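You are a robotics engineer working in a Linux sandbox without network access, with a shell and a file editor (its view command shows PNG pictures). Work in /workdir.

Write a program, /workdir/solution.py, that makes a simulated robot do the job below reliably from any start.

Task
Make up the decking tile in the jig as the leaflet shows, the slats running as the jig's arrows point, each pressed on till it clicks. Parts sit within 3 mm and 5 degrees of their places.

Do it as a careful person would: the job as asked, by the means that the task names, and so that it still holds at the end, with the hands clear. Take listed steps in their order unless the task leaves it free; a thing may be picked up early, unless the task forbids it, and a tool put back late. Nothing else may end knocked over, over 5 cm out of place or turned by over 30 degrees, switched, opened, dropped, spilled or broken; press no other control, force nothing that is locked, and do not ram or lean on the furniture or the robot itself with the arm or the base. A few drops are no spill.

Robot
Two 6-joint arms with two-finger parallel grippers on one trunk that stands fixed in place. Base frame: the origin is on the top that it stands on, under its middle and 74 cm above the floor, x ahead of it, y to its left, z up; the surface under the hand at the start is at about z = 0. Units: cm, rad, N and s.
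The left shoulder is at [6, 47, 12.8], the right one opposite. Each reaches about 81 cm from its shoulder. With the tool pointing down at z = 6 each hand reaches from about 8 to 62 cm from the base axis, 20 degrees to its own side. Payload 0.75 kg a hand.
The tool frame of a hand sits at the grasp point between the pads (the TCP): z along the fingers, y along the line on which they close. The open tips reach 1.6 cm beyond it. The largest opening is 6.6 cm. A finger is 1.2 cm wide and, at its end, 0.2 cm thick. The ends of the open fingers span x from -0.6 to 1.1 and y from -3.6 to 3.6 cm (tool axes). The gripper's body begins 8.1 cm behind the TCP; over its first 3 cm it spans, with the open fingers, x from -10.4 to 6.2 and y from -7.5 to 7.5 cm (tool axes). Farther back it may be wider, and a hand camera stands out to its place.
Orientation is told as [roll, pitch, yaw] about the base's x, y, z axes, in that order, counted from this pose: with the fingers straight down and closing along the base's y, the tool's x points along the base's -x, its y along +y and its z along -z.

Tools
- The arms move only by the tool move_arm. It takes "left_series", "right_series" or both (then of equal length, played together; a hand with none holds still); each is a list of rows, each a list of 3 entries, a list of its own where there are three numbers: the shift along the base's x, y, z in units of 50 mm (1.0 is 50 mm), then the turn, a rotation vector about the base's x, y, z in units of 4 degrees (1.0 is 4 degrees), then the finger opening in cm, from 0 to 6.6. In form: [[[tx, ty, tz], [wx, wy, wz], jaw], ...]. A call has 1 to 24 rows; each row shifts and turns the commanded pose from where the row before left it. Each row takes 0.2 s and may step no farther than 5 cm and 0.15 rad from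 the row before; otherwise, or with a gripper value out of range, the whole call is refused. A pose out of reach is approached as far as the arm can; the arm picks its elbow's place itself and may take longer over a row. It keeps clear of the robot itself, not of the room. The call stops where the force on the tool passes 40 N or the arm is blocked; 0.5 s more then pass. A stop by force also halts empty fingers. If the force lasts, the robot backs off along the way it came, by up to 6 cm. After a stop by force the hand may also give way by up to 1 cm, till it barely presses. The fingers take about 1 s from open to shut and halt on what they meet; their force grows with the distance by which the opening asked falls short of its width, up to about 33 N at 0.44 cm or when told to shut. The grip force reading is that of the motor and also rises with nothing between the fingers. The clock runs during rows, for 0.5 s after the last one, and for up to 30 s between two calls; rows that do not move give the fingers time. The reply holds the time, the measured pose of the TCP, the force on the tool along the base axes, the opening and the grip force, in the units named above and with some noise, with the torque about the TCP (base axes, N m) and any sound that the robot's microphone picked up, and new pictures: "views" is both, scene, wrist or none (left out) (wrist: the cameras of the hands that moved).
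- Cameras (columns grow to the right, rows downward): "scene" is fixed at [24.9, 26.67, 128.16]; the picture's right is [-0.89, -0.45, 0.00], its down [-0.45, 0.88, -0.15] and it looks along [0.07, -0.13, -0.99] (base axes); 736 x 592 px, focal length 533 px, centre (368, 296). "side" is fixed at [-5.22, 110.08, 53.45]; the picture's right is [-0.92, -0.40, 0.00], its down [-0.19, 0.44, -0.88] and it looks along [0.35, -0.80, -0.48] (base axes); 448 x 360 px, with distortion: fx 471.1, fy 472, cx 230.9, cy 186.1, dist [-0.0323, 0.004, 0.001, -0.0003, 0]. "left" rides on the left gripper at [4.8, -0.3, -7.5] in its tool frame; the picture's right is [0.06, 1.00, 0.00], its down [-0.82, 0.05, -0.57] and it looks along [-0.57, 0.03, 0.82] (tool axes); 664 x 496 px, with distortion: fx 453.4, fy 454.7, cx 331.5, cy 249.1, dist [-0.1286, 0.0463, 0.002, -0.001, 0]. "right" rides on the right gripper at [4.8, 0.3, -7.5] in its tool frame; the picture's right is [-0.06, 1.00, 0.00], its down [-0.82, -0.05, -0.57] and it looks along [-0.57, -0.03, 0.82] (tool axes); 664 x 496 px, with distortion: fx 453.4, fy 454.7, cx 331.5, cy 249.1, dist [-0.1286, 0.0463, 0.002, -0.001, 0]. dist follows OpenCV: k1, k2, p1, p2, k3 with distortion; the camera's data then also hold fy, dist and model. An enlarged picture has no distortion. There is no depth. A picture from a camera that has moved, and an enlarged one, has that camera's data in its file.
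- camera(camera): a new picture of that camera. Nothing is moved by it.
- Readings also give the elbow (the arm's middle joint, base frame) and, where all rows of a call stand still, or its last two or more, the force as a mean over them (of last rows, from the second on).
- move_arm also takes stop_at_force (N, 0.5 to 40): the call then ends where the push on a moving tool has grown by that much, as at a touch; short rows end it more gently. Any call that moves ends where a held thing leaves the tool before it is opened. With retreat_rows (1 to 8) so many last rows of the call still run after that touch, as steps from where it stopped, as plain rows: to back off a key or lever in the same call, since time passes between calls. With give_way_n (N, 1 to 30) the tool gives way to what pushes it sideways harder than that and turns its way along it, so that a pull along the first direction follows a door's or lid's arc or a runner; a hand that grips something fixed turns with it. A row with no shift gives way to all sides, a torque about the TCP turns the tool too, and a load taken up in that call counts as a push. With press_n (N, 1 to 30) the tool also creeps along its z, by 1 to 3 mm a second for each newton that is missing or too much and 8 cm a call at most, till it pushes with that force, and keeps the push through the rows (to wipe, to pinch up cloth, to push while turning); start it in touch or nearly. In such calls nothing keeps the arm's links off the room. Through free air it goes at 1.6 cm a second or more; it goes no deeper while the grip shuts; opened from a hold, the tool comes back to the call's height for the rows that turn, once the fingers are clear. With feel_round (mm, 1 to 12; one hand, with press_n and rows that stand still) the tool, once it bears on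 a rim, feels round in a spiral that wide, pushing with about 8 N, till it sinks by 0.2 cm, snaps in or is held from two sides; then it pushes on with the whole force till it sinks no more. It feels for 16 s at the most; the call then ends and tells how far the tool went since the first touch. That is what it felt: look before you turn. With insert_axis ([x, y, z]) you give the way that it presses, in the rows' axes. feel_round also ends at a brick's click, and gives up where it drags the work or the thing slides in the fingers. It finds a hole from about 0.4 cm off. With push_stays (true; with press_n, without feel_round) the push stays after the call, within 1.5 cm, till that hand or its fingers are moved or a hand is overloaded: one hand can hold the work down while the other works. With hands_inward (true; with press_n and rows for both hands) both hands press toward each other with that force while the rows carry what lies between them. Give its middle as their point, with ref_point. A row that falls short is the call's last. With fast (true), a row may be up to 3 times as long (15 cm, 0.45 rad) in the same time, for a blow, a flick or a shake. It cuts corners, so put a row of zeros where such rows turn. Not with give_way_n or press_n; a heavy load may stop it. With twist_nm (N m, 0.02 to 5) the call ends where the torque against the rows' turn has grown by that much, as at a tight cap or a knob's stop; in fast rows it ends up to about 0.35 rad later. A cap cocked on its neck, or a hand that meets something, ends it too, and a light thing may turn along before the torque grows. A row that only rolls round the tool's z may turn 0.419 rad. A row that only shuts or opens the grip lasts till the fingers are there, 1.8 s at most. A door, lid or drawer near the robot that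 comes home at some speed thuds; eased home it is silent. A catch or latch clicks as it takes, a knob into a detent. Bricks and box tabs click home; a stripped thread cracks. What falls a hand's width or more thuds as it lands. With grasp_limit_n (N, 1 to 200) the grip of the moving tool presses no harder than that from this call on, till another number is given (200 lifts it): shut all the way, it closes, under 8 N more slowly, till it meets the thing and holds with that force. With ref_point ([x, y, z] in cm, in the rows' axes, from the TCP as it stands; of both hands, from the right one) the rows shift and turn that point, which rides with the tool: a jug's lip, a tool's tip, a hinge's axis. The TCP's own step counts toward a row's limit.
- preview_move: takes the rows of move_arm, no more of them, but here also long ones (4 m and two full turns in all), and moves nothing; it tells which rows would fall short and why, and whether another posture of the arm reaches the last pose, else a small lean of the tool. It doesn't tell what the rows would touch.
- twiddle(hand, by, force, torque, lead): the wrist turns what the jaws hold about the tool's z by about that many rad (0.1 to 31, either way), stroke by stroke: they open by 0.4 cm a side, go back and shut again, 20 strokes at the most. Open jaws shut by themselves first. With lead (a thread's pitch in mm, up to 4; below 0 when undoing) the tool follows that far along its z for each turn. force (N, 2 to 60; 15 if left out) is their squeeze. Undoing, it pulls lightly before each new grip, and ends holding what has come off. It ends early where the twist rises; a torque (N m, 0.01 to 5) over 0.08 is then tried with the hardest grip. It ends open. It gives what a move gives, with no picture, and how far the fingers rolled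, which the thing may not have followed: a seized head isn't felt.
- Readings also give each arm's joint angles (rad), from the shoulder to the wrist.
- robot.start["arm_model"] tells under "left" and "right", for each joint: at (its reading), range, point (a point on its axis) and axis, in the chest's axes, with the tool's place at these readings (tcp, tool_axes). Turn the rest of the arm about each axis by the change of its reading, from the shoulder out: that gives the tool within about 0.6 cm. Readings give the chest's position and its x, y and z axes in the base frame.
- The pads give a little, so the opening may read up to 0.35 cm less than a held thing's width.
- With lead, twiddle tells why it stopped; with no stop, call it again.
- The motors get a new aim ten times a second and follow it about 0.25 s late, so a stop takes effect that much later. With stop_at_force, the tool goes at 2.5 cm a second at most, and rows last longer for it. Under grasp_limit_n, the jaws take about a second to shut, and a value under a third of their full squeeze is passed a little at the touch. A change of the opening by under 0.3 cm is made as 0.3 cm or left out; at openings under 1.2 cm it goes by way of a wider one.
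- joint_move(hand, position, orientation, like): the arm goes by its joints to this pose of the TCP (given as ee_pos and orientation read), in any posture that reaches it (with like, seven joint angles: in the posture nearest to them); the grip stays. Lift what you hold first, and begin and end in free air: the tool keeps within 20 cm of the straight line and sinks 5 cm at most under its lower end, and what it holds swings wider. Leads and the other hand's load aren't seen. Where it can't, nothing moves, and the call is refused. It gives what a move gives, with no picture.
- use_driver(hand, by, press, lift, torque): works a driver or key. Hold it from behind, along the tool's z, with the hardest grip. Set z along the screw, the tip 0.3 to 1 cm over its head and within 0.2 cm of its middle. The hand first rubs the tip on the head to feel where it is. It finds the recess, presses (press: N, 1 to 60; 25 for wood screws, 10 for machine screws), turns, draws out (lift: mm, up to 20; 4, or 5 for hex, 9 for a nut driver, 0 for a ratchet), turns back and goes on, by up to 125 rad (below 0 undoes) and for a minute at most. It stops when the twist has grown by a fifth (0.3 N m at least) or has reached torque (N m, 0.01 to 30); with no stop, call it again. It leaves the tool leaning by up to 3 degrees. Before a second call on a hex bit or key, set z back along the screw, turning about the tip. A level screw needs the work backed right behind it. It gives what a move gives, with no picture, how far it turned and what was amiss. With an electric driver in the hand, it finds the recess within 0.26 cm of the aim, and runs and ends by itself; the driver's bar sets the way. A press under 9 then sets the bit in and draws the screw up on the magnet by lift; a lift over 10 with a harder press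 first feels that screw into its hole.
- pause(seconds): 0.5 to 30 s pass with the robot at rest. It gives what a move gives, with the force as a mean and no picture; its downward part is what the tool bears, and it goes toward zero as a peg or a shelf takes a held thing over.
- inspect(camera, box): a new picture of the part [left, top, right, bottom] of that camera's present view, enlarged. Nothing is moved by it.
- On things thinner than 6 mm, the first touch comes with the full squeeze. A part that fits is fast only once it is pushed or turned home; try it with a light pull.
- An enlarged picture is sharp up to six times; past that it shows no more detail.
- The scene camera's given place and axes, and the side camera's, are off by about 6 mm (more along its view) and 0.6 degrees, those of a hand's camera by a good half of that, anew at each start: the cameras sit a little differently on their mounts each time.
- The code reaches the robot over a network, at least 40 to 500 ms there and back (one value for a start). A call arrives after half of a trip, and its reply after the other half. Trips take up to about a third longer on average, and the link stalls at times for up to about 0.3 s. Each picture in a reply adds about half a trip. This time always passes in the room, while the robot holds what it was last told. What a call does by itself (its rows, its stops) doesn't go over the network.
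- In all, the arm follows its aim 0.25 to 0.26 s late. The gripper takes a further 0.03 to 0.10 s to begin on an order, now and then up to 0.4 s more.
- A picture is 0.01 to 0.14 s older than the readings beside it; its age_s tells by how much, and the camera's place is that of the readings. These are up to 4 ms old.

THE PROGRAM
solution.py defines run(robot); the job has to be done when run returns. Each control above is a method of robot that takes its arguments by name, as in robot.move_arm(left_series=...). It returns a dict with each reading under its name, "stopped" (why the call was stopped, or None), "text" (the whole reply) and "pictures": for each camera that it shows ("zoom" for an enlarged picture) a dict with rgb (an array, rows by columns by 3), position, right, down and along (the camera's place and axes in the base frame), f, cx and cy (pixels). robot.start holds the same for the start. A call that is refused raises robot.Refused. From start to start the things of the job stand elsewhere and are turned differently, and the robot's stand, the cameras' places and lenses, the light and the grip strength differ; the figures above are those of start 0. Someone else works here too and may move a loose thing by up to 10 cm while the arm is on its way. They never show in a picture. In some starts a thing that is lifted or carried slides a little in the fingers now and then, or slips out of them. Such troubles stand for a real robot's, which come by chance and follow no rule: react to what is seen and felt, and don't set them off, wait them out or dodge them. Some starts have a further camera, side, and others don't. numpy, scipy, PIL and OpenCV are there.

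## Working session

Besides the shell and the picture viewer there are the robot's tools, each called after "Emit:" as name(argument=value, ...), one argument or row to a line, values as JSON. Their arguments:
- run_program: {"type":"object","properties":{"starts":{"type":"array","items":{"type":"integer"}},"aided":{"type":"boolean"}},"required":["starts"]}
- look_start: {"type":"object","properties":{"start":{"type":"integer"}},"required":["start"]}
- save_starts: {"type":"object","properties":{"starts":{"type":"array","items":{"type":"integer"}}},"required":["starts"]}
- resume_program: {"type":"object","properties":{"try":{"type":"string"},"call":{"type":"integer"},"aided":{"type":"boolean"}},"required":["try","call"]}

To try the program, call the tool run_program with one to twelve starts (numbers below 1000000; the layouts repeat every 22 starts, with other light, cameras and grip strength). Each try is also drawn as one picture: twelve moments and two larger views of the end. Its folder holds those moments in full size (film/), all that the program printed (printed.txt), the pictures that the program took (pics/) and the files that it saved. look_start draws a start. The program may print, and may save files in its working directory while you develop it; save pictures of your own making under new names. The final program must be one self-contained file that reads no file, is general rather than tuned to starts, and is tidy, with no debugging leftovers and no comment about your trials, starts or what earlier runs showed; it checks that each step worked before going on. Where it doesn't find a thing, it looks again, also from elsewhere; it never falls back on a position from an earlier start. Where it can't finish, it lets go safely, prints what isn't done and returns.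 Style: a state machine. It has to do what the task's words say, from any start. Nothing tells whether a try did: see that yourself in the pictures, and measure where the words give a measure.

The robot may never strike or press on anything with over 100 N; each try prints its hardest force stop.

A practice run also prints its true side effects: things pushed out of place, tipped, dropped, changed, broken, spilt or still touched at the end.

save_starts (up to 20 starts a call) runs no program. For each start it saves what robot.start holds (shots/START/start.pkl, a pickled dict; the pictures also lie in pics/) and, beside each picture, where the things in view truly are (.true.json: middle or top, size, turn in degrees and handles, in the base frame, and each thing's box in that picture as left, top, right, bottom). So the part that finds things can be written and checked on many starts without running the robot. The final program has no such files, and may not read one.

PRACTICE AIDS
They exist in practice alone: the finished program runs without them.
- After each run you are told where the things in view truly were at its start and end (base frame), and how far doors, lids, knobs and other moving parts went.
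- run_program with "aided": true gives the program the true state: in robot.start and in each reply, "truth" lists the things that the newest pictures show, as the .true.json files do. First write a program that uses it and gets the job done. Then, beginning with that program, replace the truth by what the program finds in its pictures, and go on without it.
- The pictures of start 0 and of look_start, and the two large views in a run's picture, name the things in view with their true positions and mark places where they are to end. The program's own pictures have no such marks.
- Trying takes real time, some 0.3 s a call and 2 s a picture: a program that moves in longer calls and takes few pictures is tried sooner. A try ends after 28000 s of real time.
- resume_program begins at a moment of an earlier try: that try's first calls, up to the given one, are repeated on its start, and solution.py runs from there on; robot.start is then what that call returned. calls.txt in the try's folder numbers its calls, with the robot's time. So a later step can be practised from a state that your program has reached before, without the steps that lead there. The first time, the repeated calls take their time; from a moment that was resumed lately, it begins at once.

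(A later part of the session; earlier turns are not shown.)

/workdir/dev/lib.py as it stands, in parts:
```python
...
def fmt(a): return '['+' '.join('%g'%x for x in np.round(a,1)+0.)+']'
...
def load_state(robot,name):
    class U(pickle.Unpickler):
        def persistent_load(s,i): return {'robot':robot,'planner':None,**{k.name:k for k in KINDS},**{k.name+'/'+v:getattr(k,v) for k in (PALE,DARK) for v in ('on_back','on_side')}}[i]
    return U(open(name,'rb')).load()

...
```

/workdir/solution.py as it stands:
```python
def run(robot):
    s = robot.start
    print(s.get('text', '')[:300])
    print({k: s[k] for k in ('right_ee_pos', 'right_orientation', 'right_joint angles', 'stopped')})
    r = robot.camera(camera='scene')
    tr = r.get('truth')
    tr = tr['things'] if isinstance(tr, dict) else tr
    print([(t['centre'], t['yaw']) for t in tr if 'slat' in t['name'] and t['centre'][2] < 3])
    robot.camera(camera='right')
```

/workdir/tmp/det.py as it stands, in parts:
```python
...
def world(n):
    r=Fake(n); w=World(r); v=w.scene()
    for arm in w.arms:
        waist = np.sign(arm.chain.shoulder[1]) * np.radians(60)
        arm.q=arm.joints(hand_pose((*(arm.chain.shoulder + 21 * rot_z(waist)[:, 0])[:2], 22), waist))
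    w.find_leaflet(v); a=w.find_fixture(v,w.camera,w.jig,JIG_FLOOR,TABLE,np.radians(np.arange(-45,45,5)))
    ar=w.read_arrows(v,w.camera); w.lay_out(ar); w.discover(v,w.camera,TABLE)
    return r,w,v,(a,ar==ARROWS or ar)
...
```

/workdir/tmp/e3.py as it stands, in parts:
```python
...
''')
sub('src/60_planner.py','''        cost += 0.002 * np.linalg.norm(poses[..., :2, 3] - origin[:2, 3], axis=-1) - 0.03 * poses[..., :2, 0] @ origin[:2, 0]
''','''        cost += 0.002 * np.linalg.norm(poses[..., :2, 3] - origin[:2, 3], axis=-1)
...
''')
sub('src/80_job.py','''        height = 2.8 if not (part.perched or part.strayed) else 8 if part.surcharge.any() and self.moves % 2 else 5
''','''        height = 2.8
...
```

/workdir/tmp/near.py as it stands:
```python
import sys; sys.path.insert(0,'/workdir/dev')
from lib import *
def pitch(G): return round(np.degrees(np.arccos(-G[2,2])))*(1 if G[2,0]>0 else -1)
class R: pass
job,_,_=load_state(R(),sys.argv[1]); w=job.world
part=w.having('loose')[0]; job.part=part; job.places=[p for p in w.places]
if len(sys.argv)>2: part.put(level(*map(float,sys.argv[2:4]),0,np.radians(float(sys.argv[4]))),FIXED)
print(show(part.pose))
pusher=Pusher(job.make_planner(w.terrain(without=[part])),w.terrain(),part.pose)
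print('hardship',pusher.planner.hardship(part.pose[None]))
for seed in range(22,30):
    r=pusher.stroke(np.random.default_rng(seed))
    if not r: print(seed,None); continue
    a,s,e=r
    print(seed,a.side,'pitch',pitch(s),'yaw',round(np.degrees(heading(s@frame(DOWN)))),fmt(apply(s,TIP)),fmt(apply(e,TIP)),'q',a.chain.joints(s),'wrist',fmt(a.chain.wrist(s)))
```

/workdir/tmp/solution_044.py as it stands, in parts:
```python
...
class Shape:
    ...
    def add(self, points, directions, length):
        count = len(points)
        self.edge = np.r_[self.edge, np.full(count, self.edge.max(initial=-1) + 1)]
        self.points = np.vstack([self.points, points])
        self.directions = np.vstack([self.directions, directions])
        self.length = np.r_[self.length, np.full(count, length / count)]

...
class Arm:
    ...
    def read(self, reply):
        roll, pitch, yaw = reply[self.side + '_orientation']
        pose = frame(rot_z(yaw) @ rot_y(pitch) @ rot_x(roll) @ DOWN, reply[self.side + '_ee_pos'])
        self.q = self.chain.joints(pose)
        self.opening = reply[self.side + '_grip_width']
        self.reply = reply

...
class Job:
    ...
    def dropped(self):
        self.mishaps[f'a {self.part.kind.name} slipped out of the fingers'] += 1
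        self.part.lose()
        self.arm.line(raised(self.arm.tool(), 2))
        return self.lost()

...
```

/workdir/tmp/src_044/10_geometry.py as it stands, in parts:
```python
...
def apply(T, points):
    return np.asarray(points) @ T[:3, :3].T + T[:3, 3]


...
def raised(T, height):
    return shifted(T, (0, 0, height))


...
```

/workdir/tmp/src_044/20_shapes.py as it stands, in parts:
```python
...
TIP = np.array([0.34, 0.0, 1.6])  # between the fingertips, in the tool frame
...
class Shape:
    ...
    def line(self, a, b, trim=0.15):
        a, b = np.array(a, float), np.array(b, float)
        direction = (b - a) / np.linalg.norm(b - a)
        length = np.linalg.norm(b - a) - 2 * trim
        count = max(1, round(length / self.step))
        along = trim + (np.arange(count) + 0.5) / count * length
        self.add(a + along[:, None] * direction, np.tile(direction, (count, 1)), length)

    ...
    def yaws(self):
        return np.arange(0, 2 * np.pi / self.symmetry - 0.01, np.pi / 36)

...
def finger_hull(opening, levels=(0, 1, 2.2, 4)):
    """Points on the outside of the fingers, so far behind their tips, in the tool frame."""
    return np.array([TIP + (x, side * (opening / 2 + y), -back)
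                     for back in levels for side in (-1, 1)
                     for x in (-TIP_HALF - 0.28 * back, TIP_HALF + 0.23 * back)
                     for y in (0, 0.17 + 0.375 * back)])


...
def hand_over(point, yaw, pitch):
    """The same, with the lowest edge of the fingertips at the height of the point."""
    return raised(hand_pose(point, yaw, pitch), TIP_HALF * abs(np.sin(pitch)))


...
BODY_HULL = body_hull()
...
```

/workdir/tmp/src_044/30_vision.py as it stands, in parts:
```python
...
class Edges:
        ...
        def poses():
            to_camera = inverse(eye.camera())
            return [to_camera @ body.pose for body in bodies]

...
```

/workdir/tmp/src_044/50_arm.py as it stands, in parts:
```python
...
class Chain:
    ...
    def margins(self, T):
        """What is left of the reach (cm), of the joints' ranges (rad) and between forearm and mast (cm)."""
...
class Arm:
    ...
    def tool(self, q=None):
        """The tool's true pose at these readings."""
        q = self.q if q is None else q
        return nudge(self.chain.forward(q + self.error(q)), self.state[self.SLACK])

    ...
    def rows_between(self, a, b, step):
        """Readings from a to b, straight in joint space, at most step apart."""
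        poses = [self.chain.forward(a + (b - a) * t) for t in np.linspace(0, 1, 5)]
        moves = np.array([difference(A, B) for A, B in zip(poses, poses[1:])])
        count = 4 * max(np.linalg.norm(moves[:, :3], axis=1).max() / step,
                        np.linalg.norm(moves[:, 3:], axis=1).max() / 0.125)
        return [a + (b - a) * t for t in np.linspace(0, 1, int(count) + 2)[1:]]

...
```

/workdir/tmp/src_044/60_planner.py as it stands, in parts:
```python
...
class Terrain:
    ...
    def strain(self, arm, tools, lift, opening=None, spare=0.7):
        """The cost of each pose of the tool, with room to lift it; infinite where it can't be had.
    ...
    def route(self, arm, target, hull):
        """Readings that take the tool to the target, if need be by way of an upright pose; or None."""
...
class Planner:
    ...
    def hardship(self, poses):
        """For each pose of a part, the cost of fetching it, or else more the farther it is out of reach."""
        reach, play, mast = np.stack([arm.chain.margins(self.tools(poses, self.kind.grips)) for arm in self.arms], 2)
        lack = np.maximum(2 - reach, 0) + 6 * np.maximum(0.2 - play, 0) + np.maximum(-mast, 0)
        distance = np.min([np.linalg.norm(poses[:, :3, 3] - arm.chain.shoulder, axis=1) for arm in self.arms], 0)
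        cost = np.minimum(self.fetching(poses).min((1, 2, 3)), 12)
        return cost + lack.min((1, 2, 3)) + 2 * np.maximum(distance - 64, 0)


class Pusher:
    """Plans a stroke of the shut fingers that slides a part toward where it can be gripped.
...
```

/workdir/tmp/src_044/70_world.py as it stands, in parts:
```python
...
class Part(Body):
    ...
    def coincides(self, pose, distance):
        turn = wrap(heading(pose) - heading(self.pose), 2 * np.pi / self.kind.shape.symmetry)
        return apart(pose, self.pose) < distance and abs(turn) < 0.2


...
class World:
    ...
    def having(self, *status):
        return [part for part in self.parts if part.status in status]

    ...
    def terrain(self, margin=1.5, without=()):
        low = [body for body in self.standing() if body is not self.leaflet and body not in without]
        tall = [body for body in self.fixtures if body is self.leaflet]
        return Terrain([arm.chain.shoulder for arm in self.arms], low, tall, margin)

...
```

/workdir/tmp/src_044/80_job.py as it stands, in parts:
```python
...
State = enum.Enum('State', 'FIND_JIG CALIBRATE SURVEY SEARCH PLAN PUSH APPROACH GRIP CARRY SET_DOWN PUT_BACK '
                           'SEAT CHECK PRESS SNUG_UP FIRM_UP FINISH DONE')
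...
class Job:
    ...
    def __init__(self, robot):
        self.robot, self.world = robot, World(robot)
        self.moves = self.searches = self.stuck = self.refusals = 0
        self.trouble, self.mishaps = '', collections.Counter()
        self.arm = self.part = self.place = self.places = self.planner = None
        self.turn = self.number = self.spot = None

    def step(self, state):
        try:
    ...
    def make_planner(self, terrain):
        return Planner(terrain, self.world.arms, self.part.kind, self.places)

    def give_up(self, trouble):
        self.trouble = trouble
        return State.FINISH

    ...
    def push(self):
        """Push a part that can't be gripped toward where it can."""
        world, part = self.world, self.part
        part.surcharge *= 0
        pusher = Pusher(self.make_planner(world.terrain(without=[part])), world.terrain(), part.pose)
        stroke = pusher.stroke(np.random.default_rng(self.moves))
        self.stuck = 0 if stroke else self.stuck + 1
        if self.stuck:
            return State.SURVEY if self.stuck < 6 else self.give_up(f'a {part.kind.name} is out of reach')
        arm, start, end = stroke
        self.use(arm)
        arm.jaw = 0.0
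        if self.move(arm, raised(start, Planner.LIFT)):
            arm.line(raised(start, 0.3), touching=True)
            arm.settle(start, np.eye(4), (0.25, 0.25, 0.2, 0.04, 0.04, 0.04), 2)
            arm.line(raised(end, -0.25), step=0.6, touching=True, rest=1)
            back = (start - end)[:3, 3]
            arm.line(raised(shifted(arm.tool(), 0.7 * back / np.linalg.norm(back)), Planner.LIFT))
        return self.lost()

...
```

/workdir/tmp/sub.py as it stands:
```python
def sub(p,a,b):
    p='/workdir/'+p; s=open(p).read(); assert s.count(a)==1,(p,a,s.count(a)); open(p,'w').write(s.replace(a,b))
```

```bash
cd /workdir; grep -n "def body_hull" -A22 src/20_shapes.py; cat > tmp/near2.py <<'E'
import sys; sys.path.insert(0,'/workdir/dev')
from lib import *
class R: pass
job,_,_=load_state(R(),'runs/045_start239/ck494P.pkl'); w=job.world; a=w.arms[1]
q=np.array([1.293,-0.012,2.651,0.969,1.194,-2.639]); T=a.tool(q); print(apply(T,TIP))
hull=np.vstack([BODY_HULL,finger_hull(1.5)])
st=w.terrain().route(a,T,hull)
path=[];b=a.q
for s in st: path+=a.rows_between(b,s,3.5); b=s
print(len(path))
for i,q in enumerate(path):
    P=apply(a.tool(q),hull); k=P[:,2].argmin()
    print(i,q,fmt(apply(a.tool(q),TIP)),'low',fmt(P[k]))
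E
python tmp/near2.py
```

```text
215:def body_hull():
216-    """Points on the outside of the gripper's body and its camera, in the tool frame."""
217-    xs, ys = np.linspace(-10.4, 6.2, 6), np.linspace(-7.5, 7.5, 5)
218-    face = [(x, y, -8.1) for x in xs for y in ys if x in xs[[0, -1]] or y in ys[[0, -1]]]
219-    back = [(x, y, -12) for x in xs[[0, -1]] for y in ys[::2]]
220-    camera = [(x, y, z) for x, z in ((3.1, -8.1), (6.5, -6.3), (7.8, -8.2)) for y in (-2.1, 0, 2.1)]
221-    knuckles = [(x, y, -4.5) for x in (-2, 2.3) for y in (-5.5, 5.5)]
222-    return np.array(face + back + camera + knuckles)
223-
224-
225-def hand_pose(tip, yaw=0.0, pitch=0.0):
226-    """The tool with its fingertips at tip. At yaw 0 it closes along y and its camera looks along x;
227-    a negative pitch lays it back so that the fingers point that way too."""
228-    return frame(rot_z(yaw) @ rot_y(pitch) @ DOWN, tip) @ frame(origin=-TIP)
229-
230-
231-def hand_over(point, yaw, pitch):
232-    """The same, with the lowest edge of the fingertips at the height of the point."""
233-    return raised(hand_pose(point, yaw, pitch), TIP_HALF * abs(np.sin(pitch)))
234-
235-
236-class Kind:
237-    """One kind of part: its model and how it is gripped and let go.
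[ -5.67 -27.73   4.17]
60
0 [-1.03 -0.47  1.99 -0.07  1.64 -0.02] [16.4 -65.3 22] low [16.9 -64.4 22]
1 [-0.99 -0.47  2.01 -0.07  1.61 -0.05] [17.3 -65.1 21.7] low [17.8 -64.2 21.7]
2 [-0.95 -0.47  2.02 -0.07  1.58 -0.08] [18.2 -64.9 21.4] low [18.6 -63.9 21.4]
3 [-0.91 -0.47  2.03 -0.06  1.56 -0.11] [19.1 -64.6 21.1] low [19.5 -63.7 21]
4 [-0.87 -0.48  2.04 -0.06  1.53 -0.14] [20.1 -64.3 20.8] low [20.4 -63.3 20.7]
5 [-0.83 -0.48  2.05 -0.05  1.5  -0.18] [21.1 -63.9 20.5] low [21.3 -62.9 20.4]
6 [-0.79 -0.48  2.06 -0.05  1.48 -0.21] [22 -63.5 20.1] low [22.1 -62.4 20.1]
7 [-0.75 -0.48  2.07 -0.04  1.45 -0.24] [23 -62.9 19.8] low [23 -61.9 19.8]
8 [-0.71 -0.48  2.09 -0.03  1.42 -0.28] [23.9 -62.3 19.5] low [23.9 -61.3 19.5]
9 [-0.67 -0.48  2.1  -0.02  1.4  -0.31] [24.9 -61.6 19.2] low [24.8 -60.6 19.1]
10 [-0.63 -0.48  2.11 -0.02  1.37 -0.34] [25.8 -60.9 18.9] low [25.6 -59.9 18.8]
11 [-0.59 -0.48  2.12 -0.    1.34 -0.38] [26.7 -60.1 18.6] low [26.4 -59 18.5]
12 [-0.55 -0.48  2.14  0.01  1.32 -0.41] [27.5 -59.2 18.3] low [27.2 -58.2 18.2]
13 [-0.51 -0.48  2.15  0.02  1.29 -0.45] [28.4 -58.2 18] low [28 -57.2 17.9]
14 [-0.47 -0.48  2.16  0.04  1.27 -0.49] [29.1 -57.2 17.7] low [28.7 -56.2 17.6]
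15 [-0.43 -0.48  2.17  0.05  1.24 -0.53] [29.8 -56.1 17.4] low [29.3 -55.1 17.2]
16 [-0.39 -0.48  2.19  0.07  1.22 -0.56] [30.5 -54.9 17.1] low [29.9 -54 16.9]
17 [-0.35 -0.48  2.2   0.09  1.2  -0.6 ] [31.1 -53.7 16.8] low [30.4 -52.8 16.6]
18 [-0.31 -0.48  2.21  0.11  1.17 -0.64] [31.6 -52.4 16.5] low [30.9 -51.6 16.3]
19 [-0.27 -0.47  2.22  0.13  1.15 -0.69] [32 -51.1 16.1] low [31.3 -50.3 16]
20 [-0.23 -0.47  2.24  0.15  1.13 -0.73] [32.4 -49.7 15.8] low [31.6 -49 15.7]
21 [-0.19 -0.47  2.25  0.17  1.11 -0.77] [32.7 -48.3 15.5] low [31.8 -47.7 15.4]
22 [-0.15 -0.47  2.26  0.2   1.09 -0.82] [32.9 -46.9 15.2] low [32 -46.3 15]
23 [-0.11 -0.46  2.28  0.22  1.08 -0.86] [32.9 -45.4 14.9] low [32 -44.9 14.7]
24 [-0.07 -0.46  2.29  0.25  1.06 -0.91] [33 -43.9 14.6] low [32 -43.5 14.4]
25 [-0.03 -0.46  2.3   0.28  1.04 -0.96] [32.8 -42.4 14.3] low [31.9 -42 14.1]
26 [ 0.01 -0.45  2.31  0.31  1.03 -1.01] [32.7 -40.9 14] low [31.7 -40.6 13.8]
27 [ 0.05 -0.45  2.33  0.34  1.02 -1.06] [32.3 -39.4 13.7] low [31.4 -39.2 13.5]
28 [ 0.09 -0.45  2.34  0.37  1.   -1.11] [32 -37.9 13.4] low [31 -37.8 13.2]
29 [ 0.13 -0.44  2.35  0.4   0.99 -1.16] [31.4 -36.5 13.1] low [30.4 -36.4 12.8]
30 [ 0.17 -0.43  2.37  0.43  0.98 -1.21] [30.9 -35 12.8] low [29.8 -35 12.5]
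31 [ 0.21 -0.43  2.38  0.46  0.98 -1.27] [30.1 -33.6 12.5] low [29.1 -33.7 12.2]
32 [ 0.25 -0.42  2.39  0.5   0.97 -1.32] [29.4 -32.3 12.2] low [28.4 -32.4 11.9]
33 [ 0.29 -0.42  2.4   0.53  0.97 -1.38] [28.5 -31 11.8] low [27.5 -31.1 11.6]
34 [ 0.33 -0.41  2.42  0.56  0.96 -1.43] [27.5 -29.7 11.5] low [26.5 -30 11.3]
35 [ 0.37 -0.4   2.43  0.59  0.96 -1.49] [26.4 -28.5 11.2] low [25.5 -28.8 10.9]
36 [ 0.41 -0.39  2.44  0.63  0.96 -1.54] [25.3 -27.4 10.9] low [24.4 -27.8 10.6]
37 [ 0.45 -0.38  2.45  0.66  0.97 -1.6 ] [24.1 -26.4 10.6] low [23.2 -26.8 10.3]
38 [ 0.49 -0.37  2.47  0.69  0.97 -1.66] [22.8 -25.4 10.3] low [21.9 -25.9 10]
39 [ 0.53 -0.36  2.48  0.72  0.97 -1.71] [21.4 -24.6 10] low [20.6 -25.1 9.7]
40 [ 0.57 -0.35  2.49  0.74  0.98 -1.77] [20.1 -23.8 9.7] low [19.3 -24.4 9.4]
41 [ 0.61 -0.34  2.5   0.77  0.99 -1.82] [18.6 -23.1 9.4] low [17.8 -23.8 9.1]
42 [ 0.65 -0.33  2.51  0.8   0.99 -1.88] [17.1 -22.5 9.1] low [16.4 -23.2 8.8]
43 [ 0.69 -0.31  2.52  0.82  1.   -1.93] [15.6 -22.1 8.8] low [14.9 -22.8 8.4]
44 [ 0.73 -0.3   2.54  0.84  1.01 -1.98] [14 -21.7 8.5] low [13.4 -22.5 8.1]
45 [ 0.77 -0.28  2.55  0.86  1.02 -2.03] [12.5 -21.5 8.2] low [11.9 -22.3 7.8]
46 [ 0.81 -0.27  2.56  0.89  1.04 -2.08] [10.9 -21.3 7.9] low [10.4 -22.2 7.5]
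47 [ 0.85 -0.25  2.57  0.9   1.05 -2.13] [9.3 -21.3 7.5] low [8.9 -22.2 7.2]
48 [ 0.89 -0.24  2.58  0.92  1.06 -2.18] [7.7 -21.4 7.2] low [7.4 -22.3 6.9]
49 [ 0.93 -0.22  2.59  0.93  1.08 -2.23] [6.2 -21.6 6.9] low [5.9 -22.5 6.5]
50 [ 0.97 -0.2   2.59  0.94  1.09 -2.28] [4.7 -21.9 6.6] low [4.4 -22.8 6.2]
51 [ 1.01 -0.18  2.6   0.95  1.1  -2.33] [3.2 -22.3 6.3] low [3 -23.3 5.9]
52 [ 1.05 -0.16  2.61  0.96  1.12 -2.38] [1.7 -22.8 6] low [1.6 -23.8 5.6]
53 [ 1.09 -0.13  2.62  0.97  1.13 -2.42] [0.3 -23.4 5.7] low [0.3 -24.4 5.3]
54 [ 1.13 -0.11  2.63  0.97  1.14 -2.47] [-1 -24.1 5.4] low [-1 -25.1 5]
55 [ 1.17 -0.09  2.63  0.97  1.16 -2.51] [-2.3 -24.9 5.1] low [-2.2 -25.9 4.7]
56 [ 1.21 -0.06  2.64  0.97  1.17 -2.55] [-3.5 -25.8 4.8] low [-3.4 -26.7 4.4]
57 [ 1.25 -0.04  2.65  0.97  1.18 -2.6 ] [-4.6 -26.7 4.5] low [5.1 -29.7 4]
58 [ 1.29 -0.01  2.65  0.97  1.19 -2.64] [-5.7 -27.7 4.2] low [4.3 -30 3.5]
59 [ 1.29 -0.01  2.65  0.97  1.19 -2.64] [-5.7 -27.7 4.2] low [4.3 -30 3.5]
```

Emit:
resume_program(
  try="044_start239",
  call=518,
  aided=true,
)

```text
start 239: the program ran to its end; ended at 1294 s after 2 calls; force stops 0; side effects: none; picture: runs/047_start239/film.png
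truly, at the start (base frame, cm): corner joiner middle [51.7, 37.6, 0.9], turned 0.0 degrees; tile mat middle [23.0, 54.7, 1.1], turned -139.0 degrees; tile mat middle [-0.5, 25.9, 1.1], turned 53.0 degrees; tile mat middle [25.8, 35.5, 1.1], turned -85.0 degrees; tile mat middle [48.9, 50.4, 1.1], turned 8.0 degrees; dark slat middle [3.2, -11.8, 0.9], turned -2.0 degrees; pale slat middle [19.1, -33.3, 0.9], turned -98.0 degrees; dark slat middle [25.2, -28.1, 0.9], turned -92.0 degrees; dark slat middle [61.5, -28.0, 0.9], turned 90.0 degrees; pale slat middle [36.0, -12.5, 0.9], turned -106.0 degrees; dark slat middle [-2.2, -23.6, 0.9], turned -75.0 degrees; dark slat middle [16.2, -10.7, 0.9], turned -74.0 degrees; pale slat middle [49.6, -22.4, 0.9], turned -2.0 degrees; dark slat middle [32.4, -29.0, 0.9], turned -99.0 degrees; dark slat middle [53.5, -32.2, 0.9], turned -92.0 degrees; pale slat middle [29.0, -10.5, 0.9], turned -88.0 degrees
truly, at the end (base frame, cm): corner joiner middle [27.5, 10.0, 1.8], turned -1.0 degrees; tile mat middle [21.3, 16.1, 2.5], turned -90.0 degrees; tile mat middle [21.2, 3.6, 2.5], turned -180.0 degrees; tile mat middle [33.7, 3.7, 2.5], turned -90.0 degrees; tile mat middle [33.8, 16.3, 2.5], turned 0.0 degrees; dark slat middle [33.9, 12.2, 3.8], turned 180.0 degrees; pale slat middle [33.8, 16.3, 3.8], turned -180.0 degrees; dark slat middle [21.2, 7.7, 3.8], turned -180.0 degrees; dark slat middle [17.2, 16.1, 3.8], turned 90.0 degrees; pale slat middle [21.2, 3.6, 3.8], turned 0.0 degrees; dark slat middle [-8.4, -21.3, 0.9], turned -68.0 degrees; dark slat middle [29.6, 3.7, 3.8], turned -90.0 degrees; pale slat middle [21.3, 16.1, 3.8], turned 91.0 degrees; dark slat middle [37.8, 3.7, 3.8], turned 91.0 degrees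; dark slat middle [21.2, -0.5, 3.8], turned -180.0 degrees; pale slat middle [33.7, 3.7, 3.8], turned 90.0 degrees
time_s: 1294.1
left_ee_pos: [16.19, 65.15, 23.7]
left_orientation: [0.036, 0.018, 1.026]
left_wrist_force: [-0.5, -0.6, 0.3]
left_ft_torque: [0.0, 0.03, 0.0]
left_grip_width: 1.51
left_finger_force: 0.0
left_joint angles: [-1.025, -0.487, 0.0, 2.007, -0.037, 1.642, 0.0]
left_elbow: [1.4, 39.5, 42.1]
{'right_ee_pos': [25.8, -29.14, 12.34], 'right_orientation': [-0.023, -0.532, 1.564], 'right_joint angles': [0.382, -0.4, 0.0, 2.426, 0.593, 0.962, -1.484], 'stopped': None}
[([-8.4, -21.3, 0.9], -68.0)]
```

```bash
cd /workdir && cp tmp/solution_044.py solution.py; python - <<'E'
import re,glob,numpy as np
n=0;ev=[]
for f in sorted(glob.glob('runs/0[2-4]*/log.txt')):
    L=open(f).read().splitlines()
    if not any(l.startswith('FIND_JIG') for l in L): continue
    n+=1; cur=None; pend={}; dropped=set()
    for l in L:
        m=re.match(r'  == (\w+) \[([^\]]*)\]',l)
        if m:
            cur=(m[1],np.array(list(map(float,m[2].split()))))
            if cur[0] in pend:
                a=pend.pop(cur[0]); d=np.linalg.norm(a[:2]-cur[1][:2])
                if 2<d<13: print(f[5:-8],cur[0],a[[0,1,3]],'->',cur[1][[0,1,3]],'%.1f'%d)
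        if 'DROP' in l or 'CARRY -> SURVEY' in l or 'SEAT -> SURVEY' in l: dropped.add(cur[0])
        if 'APPROACH -> SURVEY' in l and cur and cur[0] not in dropped: pend[cur[0]]=cur[1]
print(n)
E
```

```text
024_start5 mat4 [44.   3.7 90. ] -> [48.6  3.9 90.5] 4.6
024_start8 mat4 [43.2  3.2 89.6] -> [47.7  3.1 88.7] 4.5
032_start44 dark12 [ 68.4 -16.2  31.5] -> [ 62.3 -19.2  31.2] 6.8
032_start55 mat2 [25.  41.4 87.2] -> [30.8 44.  84.6] 6.4
034_start137 mat4 [ 23.7  31.1 108.5] -> [ 30.5  38.6 113.4] 10.1
034_start51 pale8 [ 29.7 -33.2  99.4] -> [ 27.2 -42.  105.4] 9.1
034_start54 pale8 [ 29.2 -33.1  93.1] -> [ 25.3 -29.3  79.1] 5.4
034_start61 mat1 [29.3 46.9 45.7] -> [29.4 41.2 44.1] 5.7
035_start69 joiner0 [50.8 36.1 48.6] -> [42.7 34.3 47.3] 8.3
035_start72 dark9 [ 23.4 -28.3 103.2] -> [ 25.1 -34.8 105.2] 6.7
035_start74 mat1 [ 26.8  53.8 176.5] -> [33.6 54.9  5.5] 6.9
035_start75 mat2 [26.7 52.3 20.5] -> [32.5 58.7 24.9] 8.6
041_start201 mat2 [29.6 30.  91.1] -> [29.7 32.9 91.3] 2.9
041_start201 pale5 [ 31.6 -29.9  79.7] -> [ 27.3 -38.   82. ] 9.2
045_start107 pale8 [ 25.4 -12.3  90.6] -> [ 34.4 -11.1  81.3] 9.1
80
```

```bash
cd /workdir && cat > tmp/near3.py <<'E'
import sys; sys.path.insert(0,'/workdir/dev')
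from lib import *
class R: pass
job,_,_=load_state(R(),'runs/045_start239/ck494P.pkl'); w=job.world; a=w.arms[1]
print(a.chain.low,a.chain.high,TIP,a.chain.hand)
t=w.terrain(without=w.having('loose'))
for y in range(-36,-10,2):
    xs=np.arange(-12,0,.25); yaws=np.radians(np.arange(120,250,3)); out=[]
    for p in (-52,-56,-58):
        T=np.array([[hand_over((x,y,1.26),yaw,np.radians(p)) for yaw in yaws] for x in xs])
        r,pl,m=a.chain.margins(T); ok=(r>.35)&(pl>.1)&(m>0)
        s=np.isfinite(t.strain(a,T,1.6,1.2,.35))
        f=lambda k:(xs[k.any(1)].min(),round(np.degrees(yaws[k[k.any(1).argmax()]].mean()))) if k.any() else None
        out.append((f(ok),f(s)))
    print(y,str(out).replace('np.float64',''))
E
python tmp/near3.py; for r in runs/03[1-5]_start*; do n=$(grep -c ">> push" $r/log.txt 2>/dev/null); [ "${n:-0}" -ge 4 ] && { echo $r; grep ">> push" $r/log.txt | cut -c1-45; }; done 2>/dev/null | head -90
```

```text
[-1.12 -1.82  0.03 -3.05  0.12 -3.05] [1.33 1.22 3.11 3.05 2.2  3.05] [0.34 0.   1.6 ] 19.97269385936709
-36 [(((-8.0), 177), None), (((-8.75), 178), None), (((-9.25), 177), None)]
-34 [(((-7.75), 170), None), (((-8.5), 172), None), (((-9.0), 172), None)]
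-32 [(((-7.25), 167), None), (((-8.25), 166), None), (((-8.5), 170), None)]
-30 [(((-6.75), 165), ((-5.25), 189)), (((-7.75), 165), ((-6.0), 189)), (((-8.0), 165), ((-6.5), 189))]
-28 [(((-6.25), 165), ((-5.75), 177)), (((-7.0), 165), ((-6.75), 177)), (((-7.5), 165), ((-7.25), 177))]
-26 [(((-5.75), 165), ((-5.5), 171)), (((-6.5), 165), ((-6.5), 171)), (((-7.0), 165), ((-7.0), 171))]
-24 [(((-5.0), 165), ((-5.0), 168)), (((-6.0), 165), ((-6.0), 165)), (((-6.5), 167), ((-6.5), 167))]
-22 [(((-4.5), 165), ((-4.5), 165)), (((-5.5), 165), ((-5.5), 165)), (((-6.0), 165), ((-6.0), 165))]
-20 [(((-4.0), 165), ((-4.0), 165)), (((-5.0), 167), ((-5.0), 167)), (((-5.5), 165), ((-5.5), 165))]
-18 [(((-3.5), 165), ((-3.5), 165)), (((-4.5), 165), ((-4.5), 165)), (((-5.0), 165), ((-5.0), 165))]
-16 [(((-3.0), 165), ((-3.0), 165)), (((-4.0), 165), ((-4.0), 165)), (((-4.25), 165), ((-4.25), 165))]
-14 [(((-2.5), 165), ((-2.5), 165)), (((-3.25), 165), ((-3.25), 165)), (((-3.75), 165), ((-3.75), 165))]
-12 [(((-2.0), 165), ((-2.0), 165)), (((-2.75), 165), ((-2.75), 165)), (((-3.25), 165), ((-3.25), 165))]
runs/031_start93
  >> push [75.9 -14.9 0 109.7 0] right pitch 
  >> push [74.6 -11.6 0 94.4 0] NONE
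  >> push [74.6 -11.6 0 94.3 0] NONE
  >> push [74.6 -11.6 0 94.3 0] right pitch -
  >> push [72.7 -11.2 0 82.5 0] right pitch -
runs/035_start69
  >> push [22.4 50.8 0 13.2 0] left pitch 0 y
  >> push [23.5 45.6 0 164.3 0] left pitch 0 
  >> push [7.7 -14.5 0 88.8 0] right pitch -3
  >> push [8.9 -30.9 0 83.2 0] right pitch 30
runs/035_start81
  >> push [53.6 27.8 0 174.5 0] NONE
  >> push [53.6 27.8 0 174.3 0] NONE
  >> push [53.6 27.8 0 174.4 0] NONE
  >> push [53.6 27.8 0 174.5 0] NONE
  >> push [53.6 27.8 0 174.4 0] NONE
  >> push [53.6 27.8 0 174.4 0] NONE
```

```bash
cd /workdir/tmp && python - <<'E'
from sub import sub
sub('src/60_planner.py',"""        return cost + lack.min((1, 2, 3)) + 2 * np.maximum(distance - 64, 0)
""","""        return cost + lack.min((1, 2, 3)) + 2 * np.maximum(distance - 64, 0) + 2 * np.maximum(-poses[:, 0, 3], 0)
""")
sub('src/80_job.py',"""        part.surcharge *= 0
        pusher = Pusher(self.make_planner(world.terrain(without=[part])), world.terrain(), part.pose)
        stroke = pusher.stroke(np.random.default_rng(self.moves))
        self.stuck = 0 if stroke else self.stuck + 1
        if self.stuck:
            return State.SURVEY if self.stuck < 6 else self.give_up(f'a {part.kind.name} is out of reach')
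""","""        part.surcharge *= 0
        self.stuck = self.stuck + 1 if part.coincides(self.pushed_from, 0.4) else 0
        self.pushed_from = part.pose
        if self.stuck > 9:
            return self.give_up(f'a {part.kind.name} is out of reach')
        pusher = Pusher(self.make_planner(world.terrain(without=[part])), world.terrain(), part.pose)
        stroke = pusher.stroke(np.random.default_rng(self.moves))
        if not stroke:
            return State.SURVEY
""")
sub('src/80_job.py',"""            arm.line(raised(end, -0.25), step=0.6, touching=True, rest=1)
            back""","""            if arm.tool()[2, 3] - start[2, 3] < 1.1:  # the fingers have come down beside the part
                arm.line(raised(end, -0.25), step=0.6, touching=True, rest=1)
            back""")
sub('src/80_job.py',"""        self.turn = self.number = self.spot = None
""","""        self.turn = self.number = self.spot = None
        self.pushed_from = np.eye(4)
""")
E
cd /workdir; f=runs/045_start239/ck494P.pkl; OMP_NUM_THREADS=1 python tmp/near.py $f & OMP_NUM_THREADS=1 python tmp/near.py $f -8.0 -21.5 112 > tmp/o2.txt & OMP_NUM_THREADS=1 python tmp/near.py $f -5 -22 112 > tmp/o3.txt; wait; cat tmp/o2.txt tmp/o3.txt; nproc
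```

```text
[ -1.7  -23.84   0.   104.9    0.01]
hardship [29.31]
22 right pitch -52 yaw 176 [-4.1 -26.2 1.6] [7 -20.7 1.6] q [ 1.25  0.07  2.63  1.04  1.08 -2.66] wrist [6.6 19.7 2.4]
23 right pitch -52 yaw -172 [-4.1 -26.8 1.6] [7.9 -24.8 1.6] q [ 1.29  0.13  2.54  0.9   1.16 -2.67] wrist [6.5 22.6 2.4]
24 right pitch -52 yaw 176 [-5.4 -27.6 1.6] [6.2 -22.6 1.6] q [ 1.28  0.03  2.7   1.09  1.05 -2.67] wrist [5.3 18.1 2.4]
25 right pitch -56 yaw 172 [-4.6 -26 1.6] [6 -23.8 1.7] q [ 1.22  0.11  2.67  1.14  1.1  -2.74] wrist [6.9 18.6 1.2]
26 right pitch -56 yaw 178 [-5.5 -27.2 1.6] [5.6 -24.5 1.6] q [ 1.26  0.11  2.66  1.1   1.11 -2.74] wrist [6.2 19.1 1.2]
27 right pitch -52 yaw 170 [-4.8 -25 1.6] [7.7 -22.6 1.6] q [ 1.28  0.05  2.67  1.16  1.02 -2.64] wrist [5.7 19 2.4]
28 right pitch -52 yaw 176 [-4.6 -25.4 1.6] [7.6 -25.3 1.6] q [ 1.28  0.08  2.61  1.06  1.07 -2.64] wrist [6.1 20.5 2.4]
29 right pitch -52 yaw 173 [-4.4 -26.2 1.6] [6 -23.8 1.6] q [ 1.25  0.04  2.67  1.1   1.05 -2.66] wrist [6.3 18.6 2.4]
[ -8.  -21.5   0.  112.    0. ]
hardship [43.06]
22 right pitch -58 yaw 178 [-5.9 -28 1.7] [-3.9 -20.1 1.7] q [ 1.25  0.13  2.68  1.11  1.14 -2.79] wrist [6.2 18.4 0.6]
23 right pitch -56 yaw 178 [-6 -28.3 1.7] [-3.9 -20 1.7] q [ 1.26  0.09  2.7   1.11  1.11 -2.76] wrist [5.7 18 1.2]
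24 right pitch -58 yaw -179 [-6.2 -28.4 1.7] [-3.8 -19.6 1.7] q [ 1.27  0.13  2.67  1.09  1.14 -2.79] wrist [5.9 18.9 0.6]
25 right pitch -58 yaw -178 [-6.1 -28.2 1.7] [-3.9 -20.4 1.7] q [ 1.27  0.14  2.66  1.08  1.15 -2.79] wrist [6 19.3 0.6]
26 right pitch -56 yaw 179 [-6.2 -28.2 1.7] [-3.9 -20.3 1.7] q [ 1.28  0.09  2.69  1.11  1.11 -2.76] wrist [5.5 18.4 1.2]
27 right pitch -58 yaw -180 [-6.3 -28.3 1.7] [-3.7 -18.5 1.7] q [ 1.27  0.13  2.68  1.1   1.14 -2.79] wrist [5.8 18.7 0.6]
28 right pitch -56 yaw 177 [-5.8 -27.9 1.7] [-3.9 -20.4 1.7] q [ 1.26  0.09  2.7   1.12  1.1  -2.76] wrist [5.9 18 1.2]
29 right pitch -56 yaw 178 [-5.8 -28.1 1.7] [-4 -19.9 1.7] q [ 1.26  0.09  2.69  1.1   1.11 -2.76] wrist [5.9 18.4 1.2]
[ -5. -22.   0. 112.   0.]
hardship [36.07]
22 right pitch -58 yaw 171 [-6.9 -25.7 1.7] [3.7 -20.7 1.7] q [ 1.3   0.12  2.7   1.28  1.08 -2.78] wrist [5 18.4 0.6]
23 right pitch -58 yaw 169 [-6.9 -25.8 1.7] [4.2 -20.4 1.7] q [ 1.3   0.11  2.72  1.32  1.06 -2.79] wrist [4.9 17.6 0.6]
24 right pitch -58 yaw 174 [-6.8 -25.7 1.7] [2.2 -22.2 1.7] q [ 1.31  0.14  2.66  1.22  1.1  -2.76] wrist [5.3 19.5 0.6]
25 right pitch -56 yaw 173 [-6.4 -26.9 1.7] [2.7 -22.6 1.7] q [ 1.29  0.09  2.7   1.2   1.07 -2.74] wrist [5.1 18.1 1.2]
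26 right pitch -58 yaw 170 [-6.9 -26 1.7] [2.7 -22.2 1.7] q [ 1.3   0.11  2.72  1.29  1.07 -2.79] wrist [4.9 17.8 0.6]
27 right pitch -56 yaw 174 [-6.5 -26.3 1.7] [3.8 -23.2 1.7] q [ 1.31  0.1   2.68  1.2   1.07 -2.73] wrist [5.1 18.8 1.2]
28 right pitch -56 yaw 178 [-6.4 -26.5 1.7] [3.9 -21.6 1.7] q [ 1.31  0.12  2.65  1.14  1.1  -2.73] wrist [5.3 19.8 1.2]
29 right pitch -58 yaw 170 [-6.9 -26 1.7] [3.3 -23.1 1.7] q [ 1.3   0.11  2.72  1.3   1.07 -2.79] wrist [4.9 17.7 0.6]
2
```

```bash
cd /workdir && cat src/10_geometry.py && sed -n 1,215p src/20_shapes.py
```

```text
"""Makes up a decking tile in its jig: the joiner, the four mats, the pale slats, then the dark ones.

The scene camera finds the parts. The hands' cameras measure them closely, by fitting models of their
edges, and from the same fits the arms learn where they truly are. A part that no one arm can take to
its place is passed on by way of the table, and one that is out of reach is pushed nearer first.
The state machine, Job, is at the end of the file.
"""

import collections
import enum
import itertools

import cv2
import numpy as np

# ---------------------------------------------------------------- geometry (cm, rad)

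DOWN = np.diag([-1.0, 1.0, -1.0])  # tool axes with the fingers straight down


def rot_x(a):
    c, s = np.cos(a), np.sin(a)
    return np.array([[1, 0, 0], [0, c, -s], [0, s, c]])


def rot_y(a):
    c, s = np.cos(a), np.sin(a)
    return np.array([[c, 0, s], [0, 1, 0], [-s, 0, c]])


def rot_z(a):
    c, s = np.cos(a), np.sin(a)
    return np.array([[c, -s, 0], [s, c, 0], [0, 0, 1]])


def rotation(vector):
    return cv2.Rodrigues(np.array(vector, float))[0]


def rotation_vector(R):
    axis = np.array([R[2, 1] - R[1, 2], R[0, 2] - R[2, 0], R[1, 0] - R[0, 1]]) / 2
    sine, cosine = np.linalg.norm(axis), (np.trace(R) - 1) / 2
    if cosine < -0.9:
        return cv2.Rodrigues(np.ascontiguousarray(R))[0].ravel()
    return axis * np.arctan2(sine, cosine) / max(sine, 1e-12)


def frame(R=np.eye(3), origin=(0, 0, 0)):
    T = np.eye(4)
    T[:3, :3], T[:3, 3] = R, origin
    return T


def level(x, y, z, yaw=0.0):
    return frame(rot_z(yaw), (x, y, z))


def levels(x, y, yaw):
    """Many level poses at height 0."""
    c, s, zero = np.cos(yaw), np.sin(yaw), 0 * yaw
    rows = [c, -s, zero, x, s, c, zero, y, zero, zero, zero + 1, zero, zero, zero, zero, zero + 1]
    return np.stack(rows, -1).reshape(-1, 4, 4)


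def inverse(T):
    return frame(T[:3, :3].T, -T[:3, :3].T @ T[:3, 3])


def apply(T, points):
    return np.asarray(points) @ T[:3, :3].T + T[:3, 3]


def apply_each(poses, points):
    return points @ poses[..., :3, :3].swapaxes(-1, -2) + poses[..., None, :3, 3]


def nudge(T, step):
    """T shifted by step[:3] and turned by step[3:], in its own axes."""
    return T @ frame(rotation(step[3:]), step[:3])


def difference(A, B):
    """The step that nudges A onto B."""
    D = inverse(A) @ B
    return np.r_[D[:3, 3], rotation_vector(D[:3, :3])]


def shifted(T, by):
    return frame(origin=by) @ T


def raised(T, height):
    return shifted(T, (0, 0, height))


def heading(T):
    return np.arctan2(T[1, 0], T[0, 0])


def levelled(T, height):
    return level(*T[:2, 3], height, heading(T))


def lean(T):
    return np.arccos(np.clip(T[2, 2], -1, 1))


def apart(A, B):
    return np.linalg.norm(A[:2, 3] - B[:2, 3])


def wrap(angle, period=2 * np.pi):
    return (angle + period / 2) % period - period / 2


def penalty(margin, ample):
    """0 where the margin is ample, rising to 1 where there is none, and infinite beyond."""
    return np.where(margin < 0, np.inf, np.square(1 - np.minimum(margin / ample, 1)))


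def spread(shift, height, tilt, turn):
    """Covariance of a pose that is uncertain by these amounts."""
    return np.diag(np.square([shift, shift, height, tilt, tilt, turn]))


def box(x0, x1, y0, y1, z0, z1):
    """A convex solid as six rows (n, d), inside where n . p <= d."""
    return np.array([[1, 0, 0, x1], [-1, 0, 0, -x0], [0, 1, 0, y1],
                     [0, -1, 0, -y0], [0, 0, 1, z1], [0, 0, -1, -z0]], float)


def move_solids(T, solids):
    normals = solids[..., :3] @ T[:3, :3].T
    return np.concatenate([normals, (solids[..., 3] + normals @ T[:3, 3])[..., None]], -1)


def hidden(points, solids):
    """Which points lie behind one of the solids, seen from the origin."""
    if not len(solids) or not len(points):
        return np.zeros(len(points), bool)
    rate = (points @ solids[..., :3].reshape(-1, 3).T).astype('f4').reshape(len(points), -1, 6)
    rate[np.abs(rate) < 1e-9] = 1e-9
    crossing = (solids[..., 3] - 0.004).astype('f4') / rate
    enter = np.where(rate < 0, crossing, 0).max(2)
    leave = np.where(rate > 0, crossing, 1).min(2)
    return (enter < leave).any(1)


def clearance(points, solids):
    """For each point, about how far it is outside the nearest solid."""
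    outside = points @ solids[..., :3].reshape(-1, 3).T - solids[..., 3].ravel()
    return outside.reshape(len(points), -1, 6).max(2).min(1)


# ---------------------------------------------------------------- the parts and the hand

SLAT = np.array([12.0, 3.6, 1.8])
SLAT_PITCH = 4.1
MAT_HALF, MAT_THICK, MAT_CENTRE = 6.2, 1.4, 6.28
PIN_SPAN, PIN_HEIGHT, SLAT_SEAT = 4.25, 0.8, 1.5
BAR_WIDTH = 1.4
JOINER_HALF, JOINER_THICK, JOINER_HEIGHT = 2.5, 0.4, 1.8
JIG_HALF, JIG_FLOOR, RIM_HEIGHT, POCKET_DEPTH = 13.8, 1.4, 1.0, 0.5
ARROW_CENTRE = 7.23
TIP = np.array([0.34, 0.0, 1.6])  # between the fingertips, in the tool frame
TIP_HALF = 0.5
FULL_OPEN = 6.6
CORNERS = list(itertools.product((-1, 1), repeat=2))


class Shape:
    """A thing's model: points along its edges, solids for the room that it takes, and probes.

    A probe is a point just inside the outline and two just outside it, at the top and the foot.
    tint weighs log red, green and blue so that the inside exceeds the outside by 1 or more.
    symmetry is how often the thing looks the same in a full turn.
    The first so many edges (outline) run anticlockwise round a face of one colour.
    """

    def __init__(self, step, tint=(0, 0, 0), symmetry=1, outline=0):
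        self.step, self.tint, self.symmetry, self.outline = step, np.array(tint, 'f4'), symmetry, outline
        self.probes = np.zeros((0, 3, 3))
        self.points, self.directions = np.zeros((0, 3)), np.zeros((0, 3))
        self.edge, self.length = np.zeros(0, int), np.zeros(0)
        self.solids = np.zeros((0, 6, 4))

    def add(self, points, directions, length):
        count = len(points)
        self.edge = np.r_[self.edge, np.full(count, self.edge.max(initial=-1) + 1)]
        self.points = np.vstack([self.points, points])
        self.directions = np.vstack([self.directions, directions])
        self.length = np.r_[self.length, np.full(count, length / count)]

    def line(self, a, b, trim=0.15):
        a, b = np.array(a, float), np.array(b, float)
        direction = (b - a) / np.linalg.norm(b - a)
        length = np.linalg.norm(b - a) - 2 * trim
        count = max(1, round(length / self.step))
        along = trim + (np.arange(count) + 0.5) / count * length
        self.add(a + along[:, None] * direction, np.tile(direction, (count, 1)), length)

    def loop(self, corners):
        for a, b in zip(corners, corners[1:] + corners[:1]):
            self.line(a, b)

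    def rectangle(self, x0, x1, y0, y1, z):
        self.loop([(x0, y0, z), (x1, y0, z), (x1, y1, z), (x0, y1, z)])

    def circle(self, x, y, z, radius, count=10):
        a = (np.arange(count) + 0.5) * 2 * np.pi / count
        ring = np.c_[np.cos(a), np.sin(a), np.zeros(count)]
        self.add(radius * ring + (x, y, z), ring @ rot_z(np.pi / 2).T, 2 * np.pi * radius)

    def probe(self, x0, x1, y0, y1, top, counts, inset, foot=0.0):
        """Probes round a rectangle; with a negative inset it is a hole."""
        corners = np.array([(x0, y0), (x1, y0), (x1, y1), (x0, y1)], float)
        for a, b, count in zip(corners, np.roll(corners, -1, 0), counts * 2):
            out = inset * np.array([b[1] - a[1], a[0] - b[0]]) / np.linalg.norm(b - a)
            for t in (np.arange(count) + 1) / (count + 1):
                p = a + t * (b - a)
                self.probes = np.r_[self.probes, [[(*p - out, top), (*p + out, top), (*p + out, foot)]]]

    def solid(self, planes, T=np.eye(4)):
        self.solids = np.concatenate([self.solids, move_solids(T, planes[None])])

    def yaws(self):
        return np.arange(0, 2 * np.pi / self.symmetry - 0.01, np.pi / 36)

    def face(self):
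        """Points all over the upper face."""
        steps = np.arange(-10, 11) * 0.58
        grid = np.array([(x, y, self.probes[0, 0, 2] - 0.05) for x in steps for y in steps])
        return grid[clearance(grid, self.solids) < 0]

    def joined(self, other, T):
        """A copy with another shape fixed to it at T."""
        both = Shape(self.step)
        both.points = np.vstack([self.points, apply(T, other.points)])
        both.directions = np.vstack([self.directions, other.directions @ T[:3, :3].T])
        both.edge = np.r_[self.edge, other.edge + self.edge.max(initial=-1) + 1]
        both.length = np.r_[self.length, other.length]
        both.solids = np.concatenate([self.solids, move_solids(T, other.solids)])
        return both


def slat_shape(tint, size=SLAT):
    """Origin in the middle of the underside, x along the slat. Its edges are rounded."""
    shape = Shape(0.3, tint, 2, 4)
    x, y, z = size / (2, 2, 1) - 0.035
    shape.probe(-x, x, -y, y, z, (6, 4), 0.6)
    shape.rectangle(-x, x, -y, y, z)
    shape.rectangle(-x, x, -y, y, 0.035)
    for i, j in CORNERS:
        shape.line((i * x, j * y, 0), (i * x, j * y, z))
    shape.solid(box(-x, x, -y, y, 0.035, z))
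    return shape


def mat_shape():
    """Origin in the middle of the underside, x the way its slats run, y along its bar."""
    shape = Shape(0.35, (-6, -1, 3), 2)
    a, bar, rail, end = MAT_HALF, BAR_WIDTH / 2 - 0.01, 3.61, 5.21
    shape.probe(-a, a, -a, a, MAT_THICK, (4, 4), 0.5)
    shape.probe(bar, rail, -end, end, MAT_THICK, (1, 4), -0.55)
    shape.probe(-rail, -bar, -end, end, MAT_THICK, (1, 4), -0.55)
    for z in (0, MAT_THICK):
        shape.rectangle(-a, a, -a, a, z)
        shape.rectangle(bar, rail, -end, end, z)
        shape.rectangle(-rail, -bar, -end, end, z)
    for i, j in CORNERS:
        shape.circle(5.3 * i, 5.3 * j, MAT_THICK, 0.46)
    for limits in ((rail, a, -a, a), (-a, -rail, -a, a), (-a, a, end, a), (-a, a, -a, -end),
                   (-bar, bar, -a, a)):
        shape.solid(box(*limits, 0, MAT_THICK))
    for x, y in itertools.product((-PIN_SPAN, PIN_SPAN), (-SLAT_PITCH, 0, SLAT_PITCH)):
        shape.solid(box(x - 0.4, x + 0.4, y - 0.4, y + 0.4, MAT_THICK, MAT_THICK + PIN_HEIGHT))
    return shape


def joiner_shape():
    shape = Shape(0.2, (1.5, 0, -1.5), 4)
    a = JOINER_HALF - 0.02
    shape.probe(-a, a, -a, a, JOINER_THICK, (4, 4), 0.5)
    shape.rectangle(-a, a, -a, a, JOINER_THICK - 0.02)
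    shape.rectangle(-a, a, -a, a, 0)
    shape.solid(box(-a, a, -a, a, 0, JOINER_THICK - 0.02))
    for i, j in CORNERS:
        x, y = 0.95 * i, 0.95 * j
        shape.circle(x, y, JOINER_HEIGHT, 0.2, 6)
        shape.solid(box(x - 0.35, x + 0.35, y - 0.35, y + 0.35, 0, JOINER_HEIGHT - 0.2))
    return shape


def jig_shape(arrows=None):
    """Origin in the middle of the floor. arrows: for each quarter, the heading of its arrow."""
    shape = Shape(0.45, (6, 2, -8), 4)
    wall, top, rim, pocket, mouth = 12.6, 13.0, JIG_HALF - 0.02, 2.58, 2.77
    shape.probe(-wall, wall, -wall, wall, 0, (8, 8), 0.7, RIM_HEIGHT)
    shape.rectangle(-wall, wall, -wall, wall, 0)
    shape.rectangle(-pocket, pocket, -pocket, pocket, -0.26)
    for k in range(4):
        side = level(0, 0, 0, k * np.pi / 2)
        for x, z in ((wall, 0.56), (top, 0.98), (rim, 0.98)):
            shape.line(*apply(side, [(x, -12, z), (x, 12, z)]))
        for planes in (box(wall, rim, -rim, rim, -JIG_FLOOR, 0.56),
                       box(top, rim, -rim, rim, 0, 0.98),
                       box(pocket, top, -top, top, -JIG_FLOOR, -0.26),
                       box(mouth, top, -top, top, -JIG_FLOOR, 0)):
            shape.solid(planes, side)
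    shape.solid(box(-16, 16, -1.1, 1.1, -JIG_FLOOR, 0.4 - JIG_FLOOR))  # the tabs that hold it to the table
    shape.step = 0.25
    for (i, j), yaw in (arrows or {}).items():
        for end in (0, np.pi):
            arrow = level(i * ARROW_CENTRE, j * ARROW_CENTRE, 0, yaw + end)
            shape.loop(list(apply(arrow, [(2.99, 0, 0), (1.81, 0.79, 0), (1.81, -0.79, 0)])))
    return shape


def leaflet_shape():
    """Origin in the middle of its foot; it leans back along x, with a prop behind."""
    shape = Shape(1.0, (2, 2, 2))
    width, height = 21.0, 29.7
    sheet = frame(rot_y(-np.radians(60)))
    shape.loop(list(apply(sheet, [(0, -width, 0), (height, -width, 0), (height, width, 0), (0, width, 0)])))
    shape.probe(0, height, -width, width, 0, (7, 5), 0.7)
    shape.probes = apply(sheet, shape.probes)
    back = box(0, height / 2 + 1, -width, width, 0, height)
    back[1] = *sheet[:3, 2], -0.01
    shape.solid(back)
    return shape


def finger_shape(opening):
    """The outline of the fingers as the hand's camera sees it, in the tool frame."""
    shape = Shape(0.15)
    for side in (-1, 1):
        front = TIP + (TIP_HALF, side * opening / 2, 0)
        back = TIP + (-TIP_HALF, side * opening / 2, 0)
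        outer = front + (0, side * 0.15, 0)
        shape.line(front, back, 0.1)
        shape.line(outer, outer + 2.5 * np.array([0.23, side * 0.375, -1]))
        shape.line(back, back + 3.5 * np.array([-0.281, side * 0.063, -1]))
    return shape


def finger_solids(opening, margin=0.12):
    """Solids round the fingers and their knuckles, in the tool frame."""
    solids = []
    for side in (-1, 1):
        inner = opening / 2
        solids.append([[0, 0, 1, TIP[2] + margin], [0, 0, -1, 7],
                       [1, 0, 0.23, TIP[0] + TIP_HALF + 0.23 * TIP[2] + margin],
                       [-1, 0, 0.29, TIP_HALF - TIP[0] + 0.29 * TIP[2] + margin],
                       [0, -side, -0.06, margin - inner - 0.06 * TIP[2]],
                       [0, side, 0.38, inner + 0.17 + 0.38 * TIP[2] + margin]])
        solids.append(box(-2, 2.3, *sorted((side * (inner + 0.4), side * 9)), -7, -3.2))
    return np.array(solids, float)


def finger_hull(opening, levels=(0, 1, 2.2, 4)):
    """Points on the outside of the fingers, so far behind their tips, in the tool frame."""
    return np.array([TIP + (x, side * (opening / 2 + y), -back)
                     for back in levels for side in (-1, 1)
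                     for x in (-TIP_HALF - 0.28 * back, TIP_HALF + 0.23 * back)
                     for y in (0, 0.17 + 0.375 * back)])


def body_hull():
```

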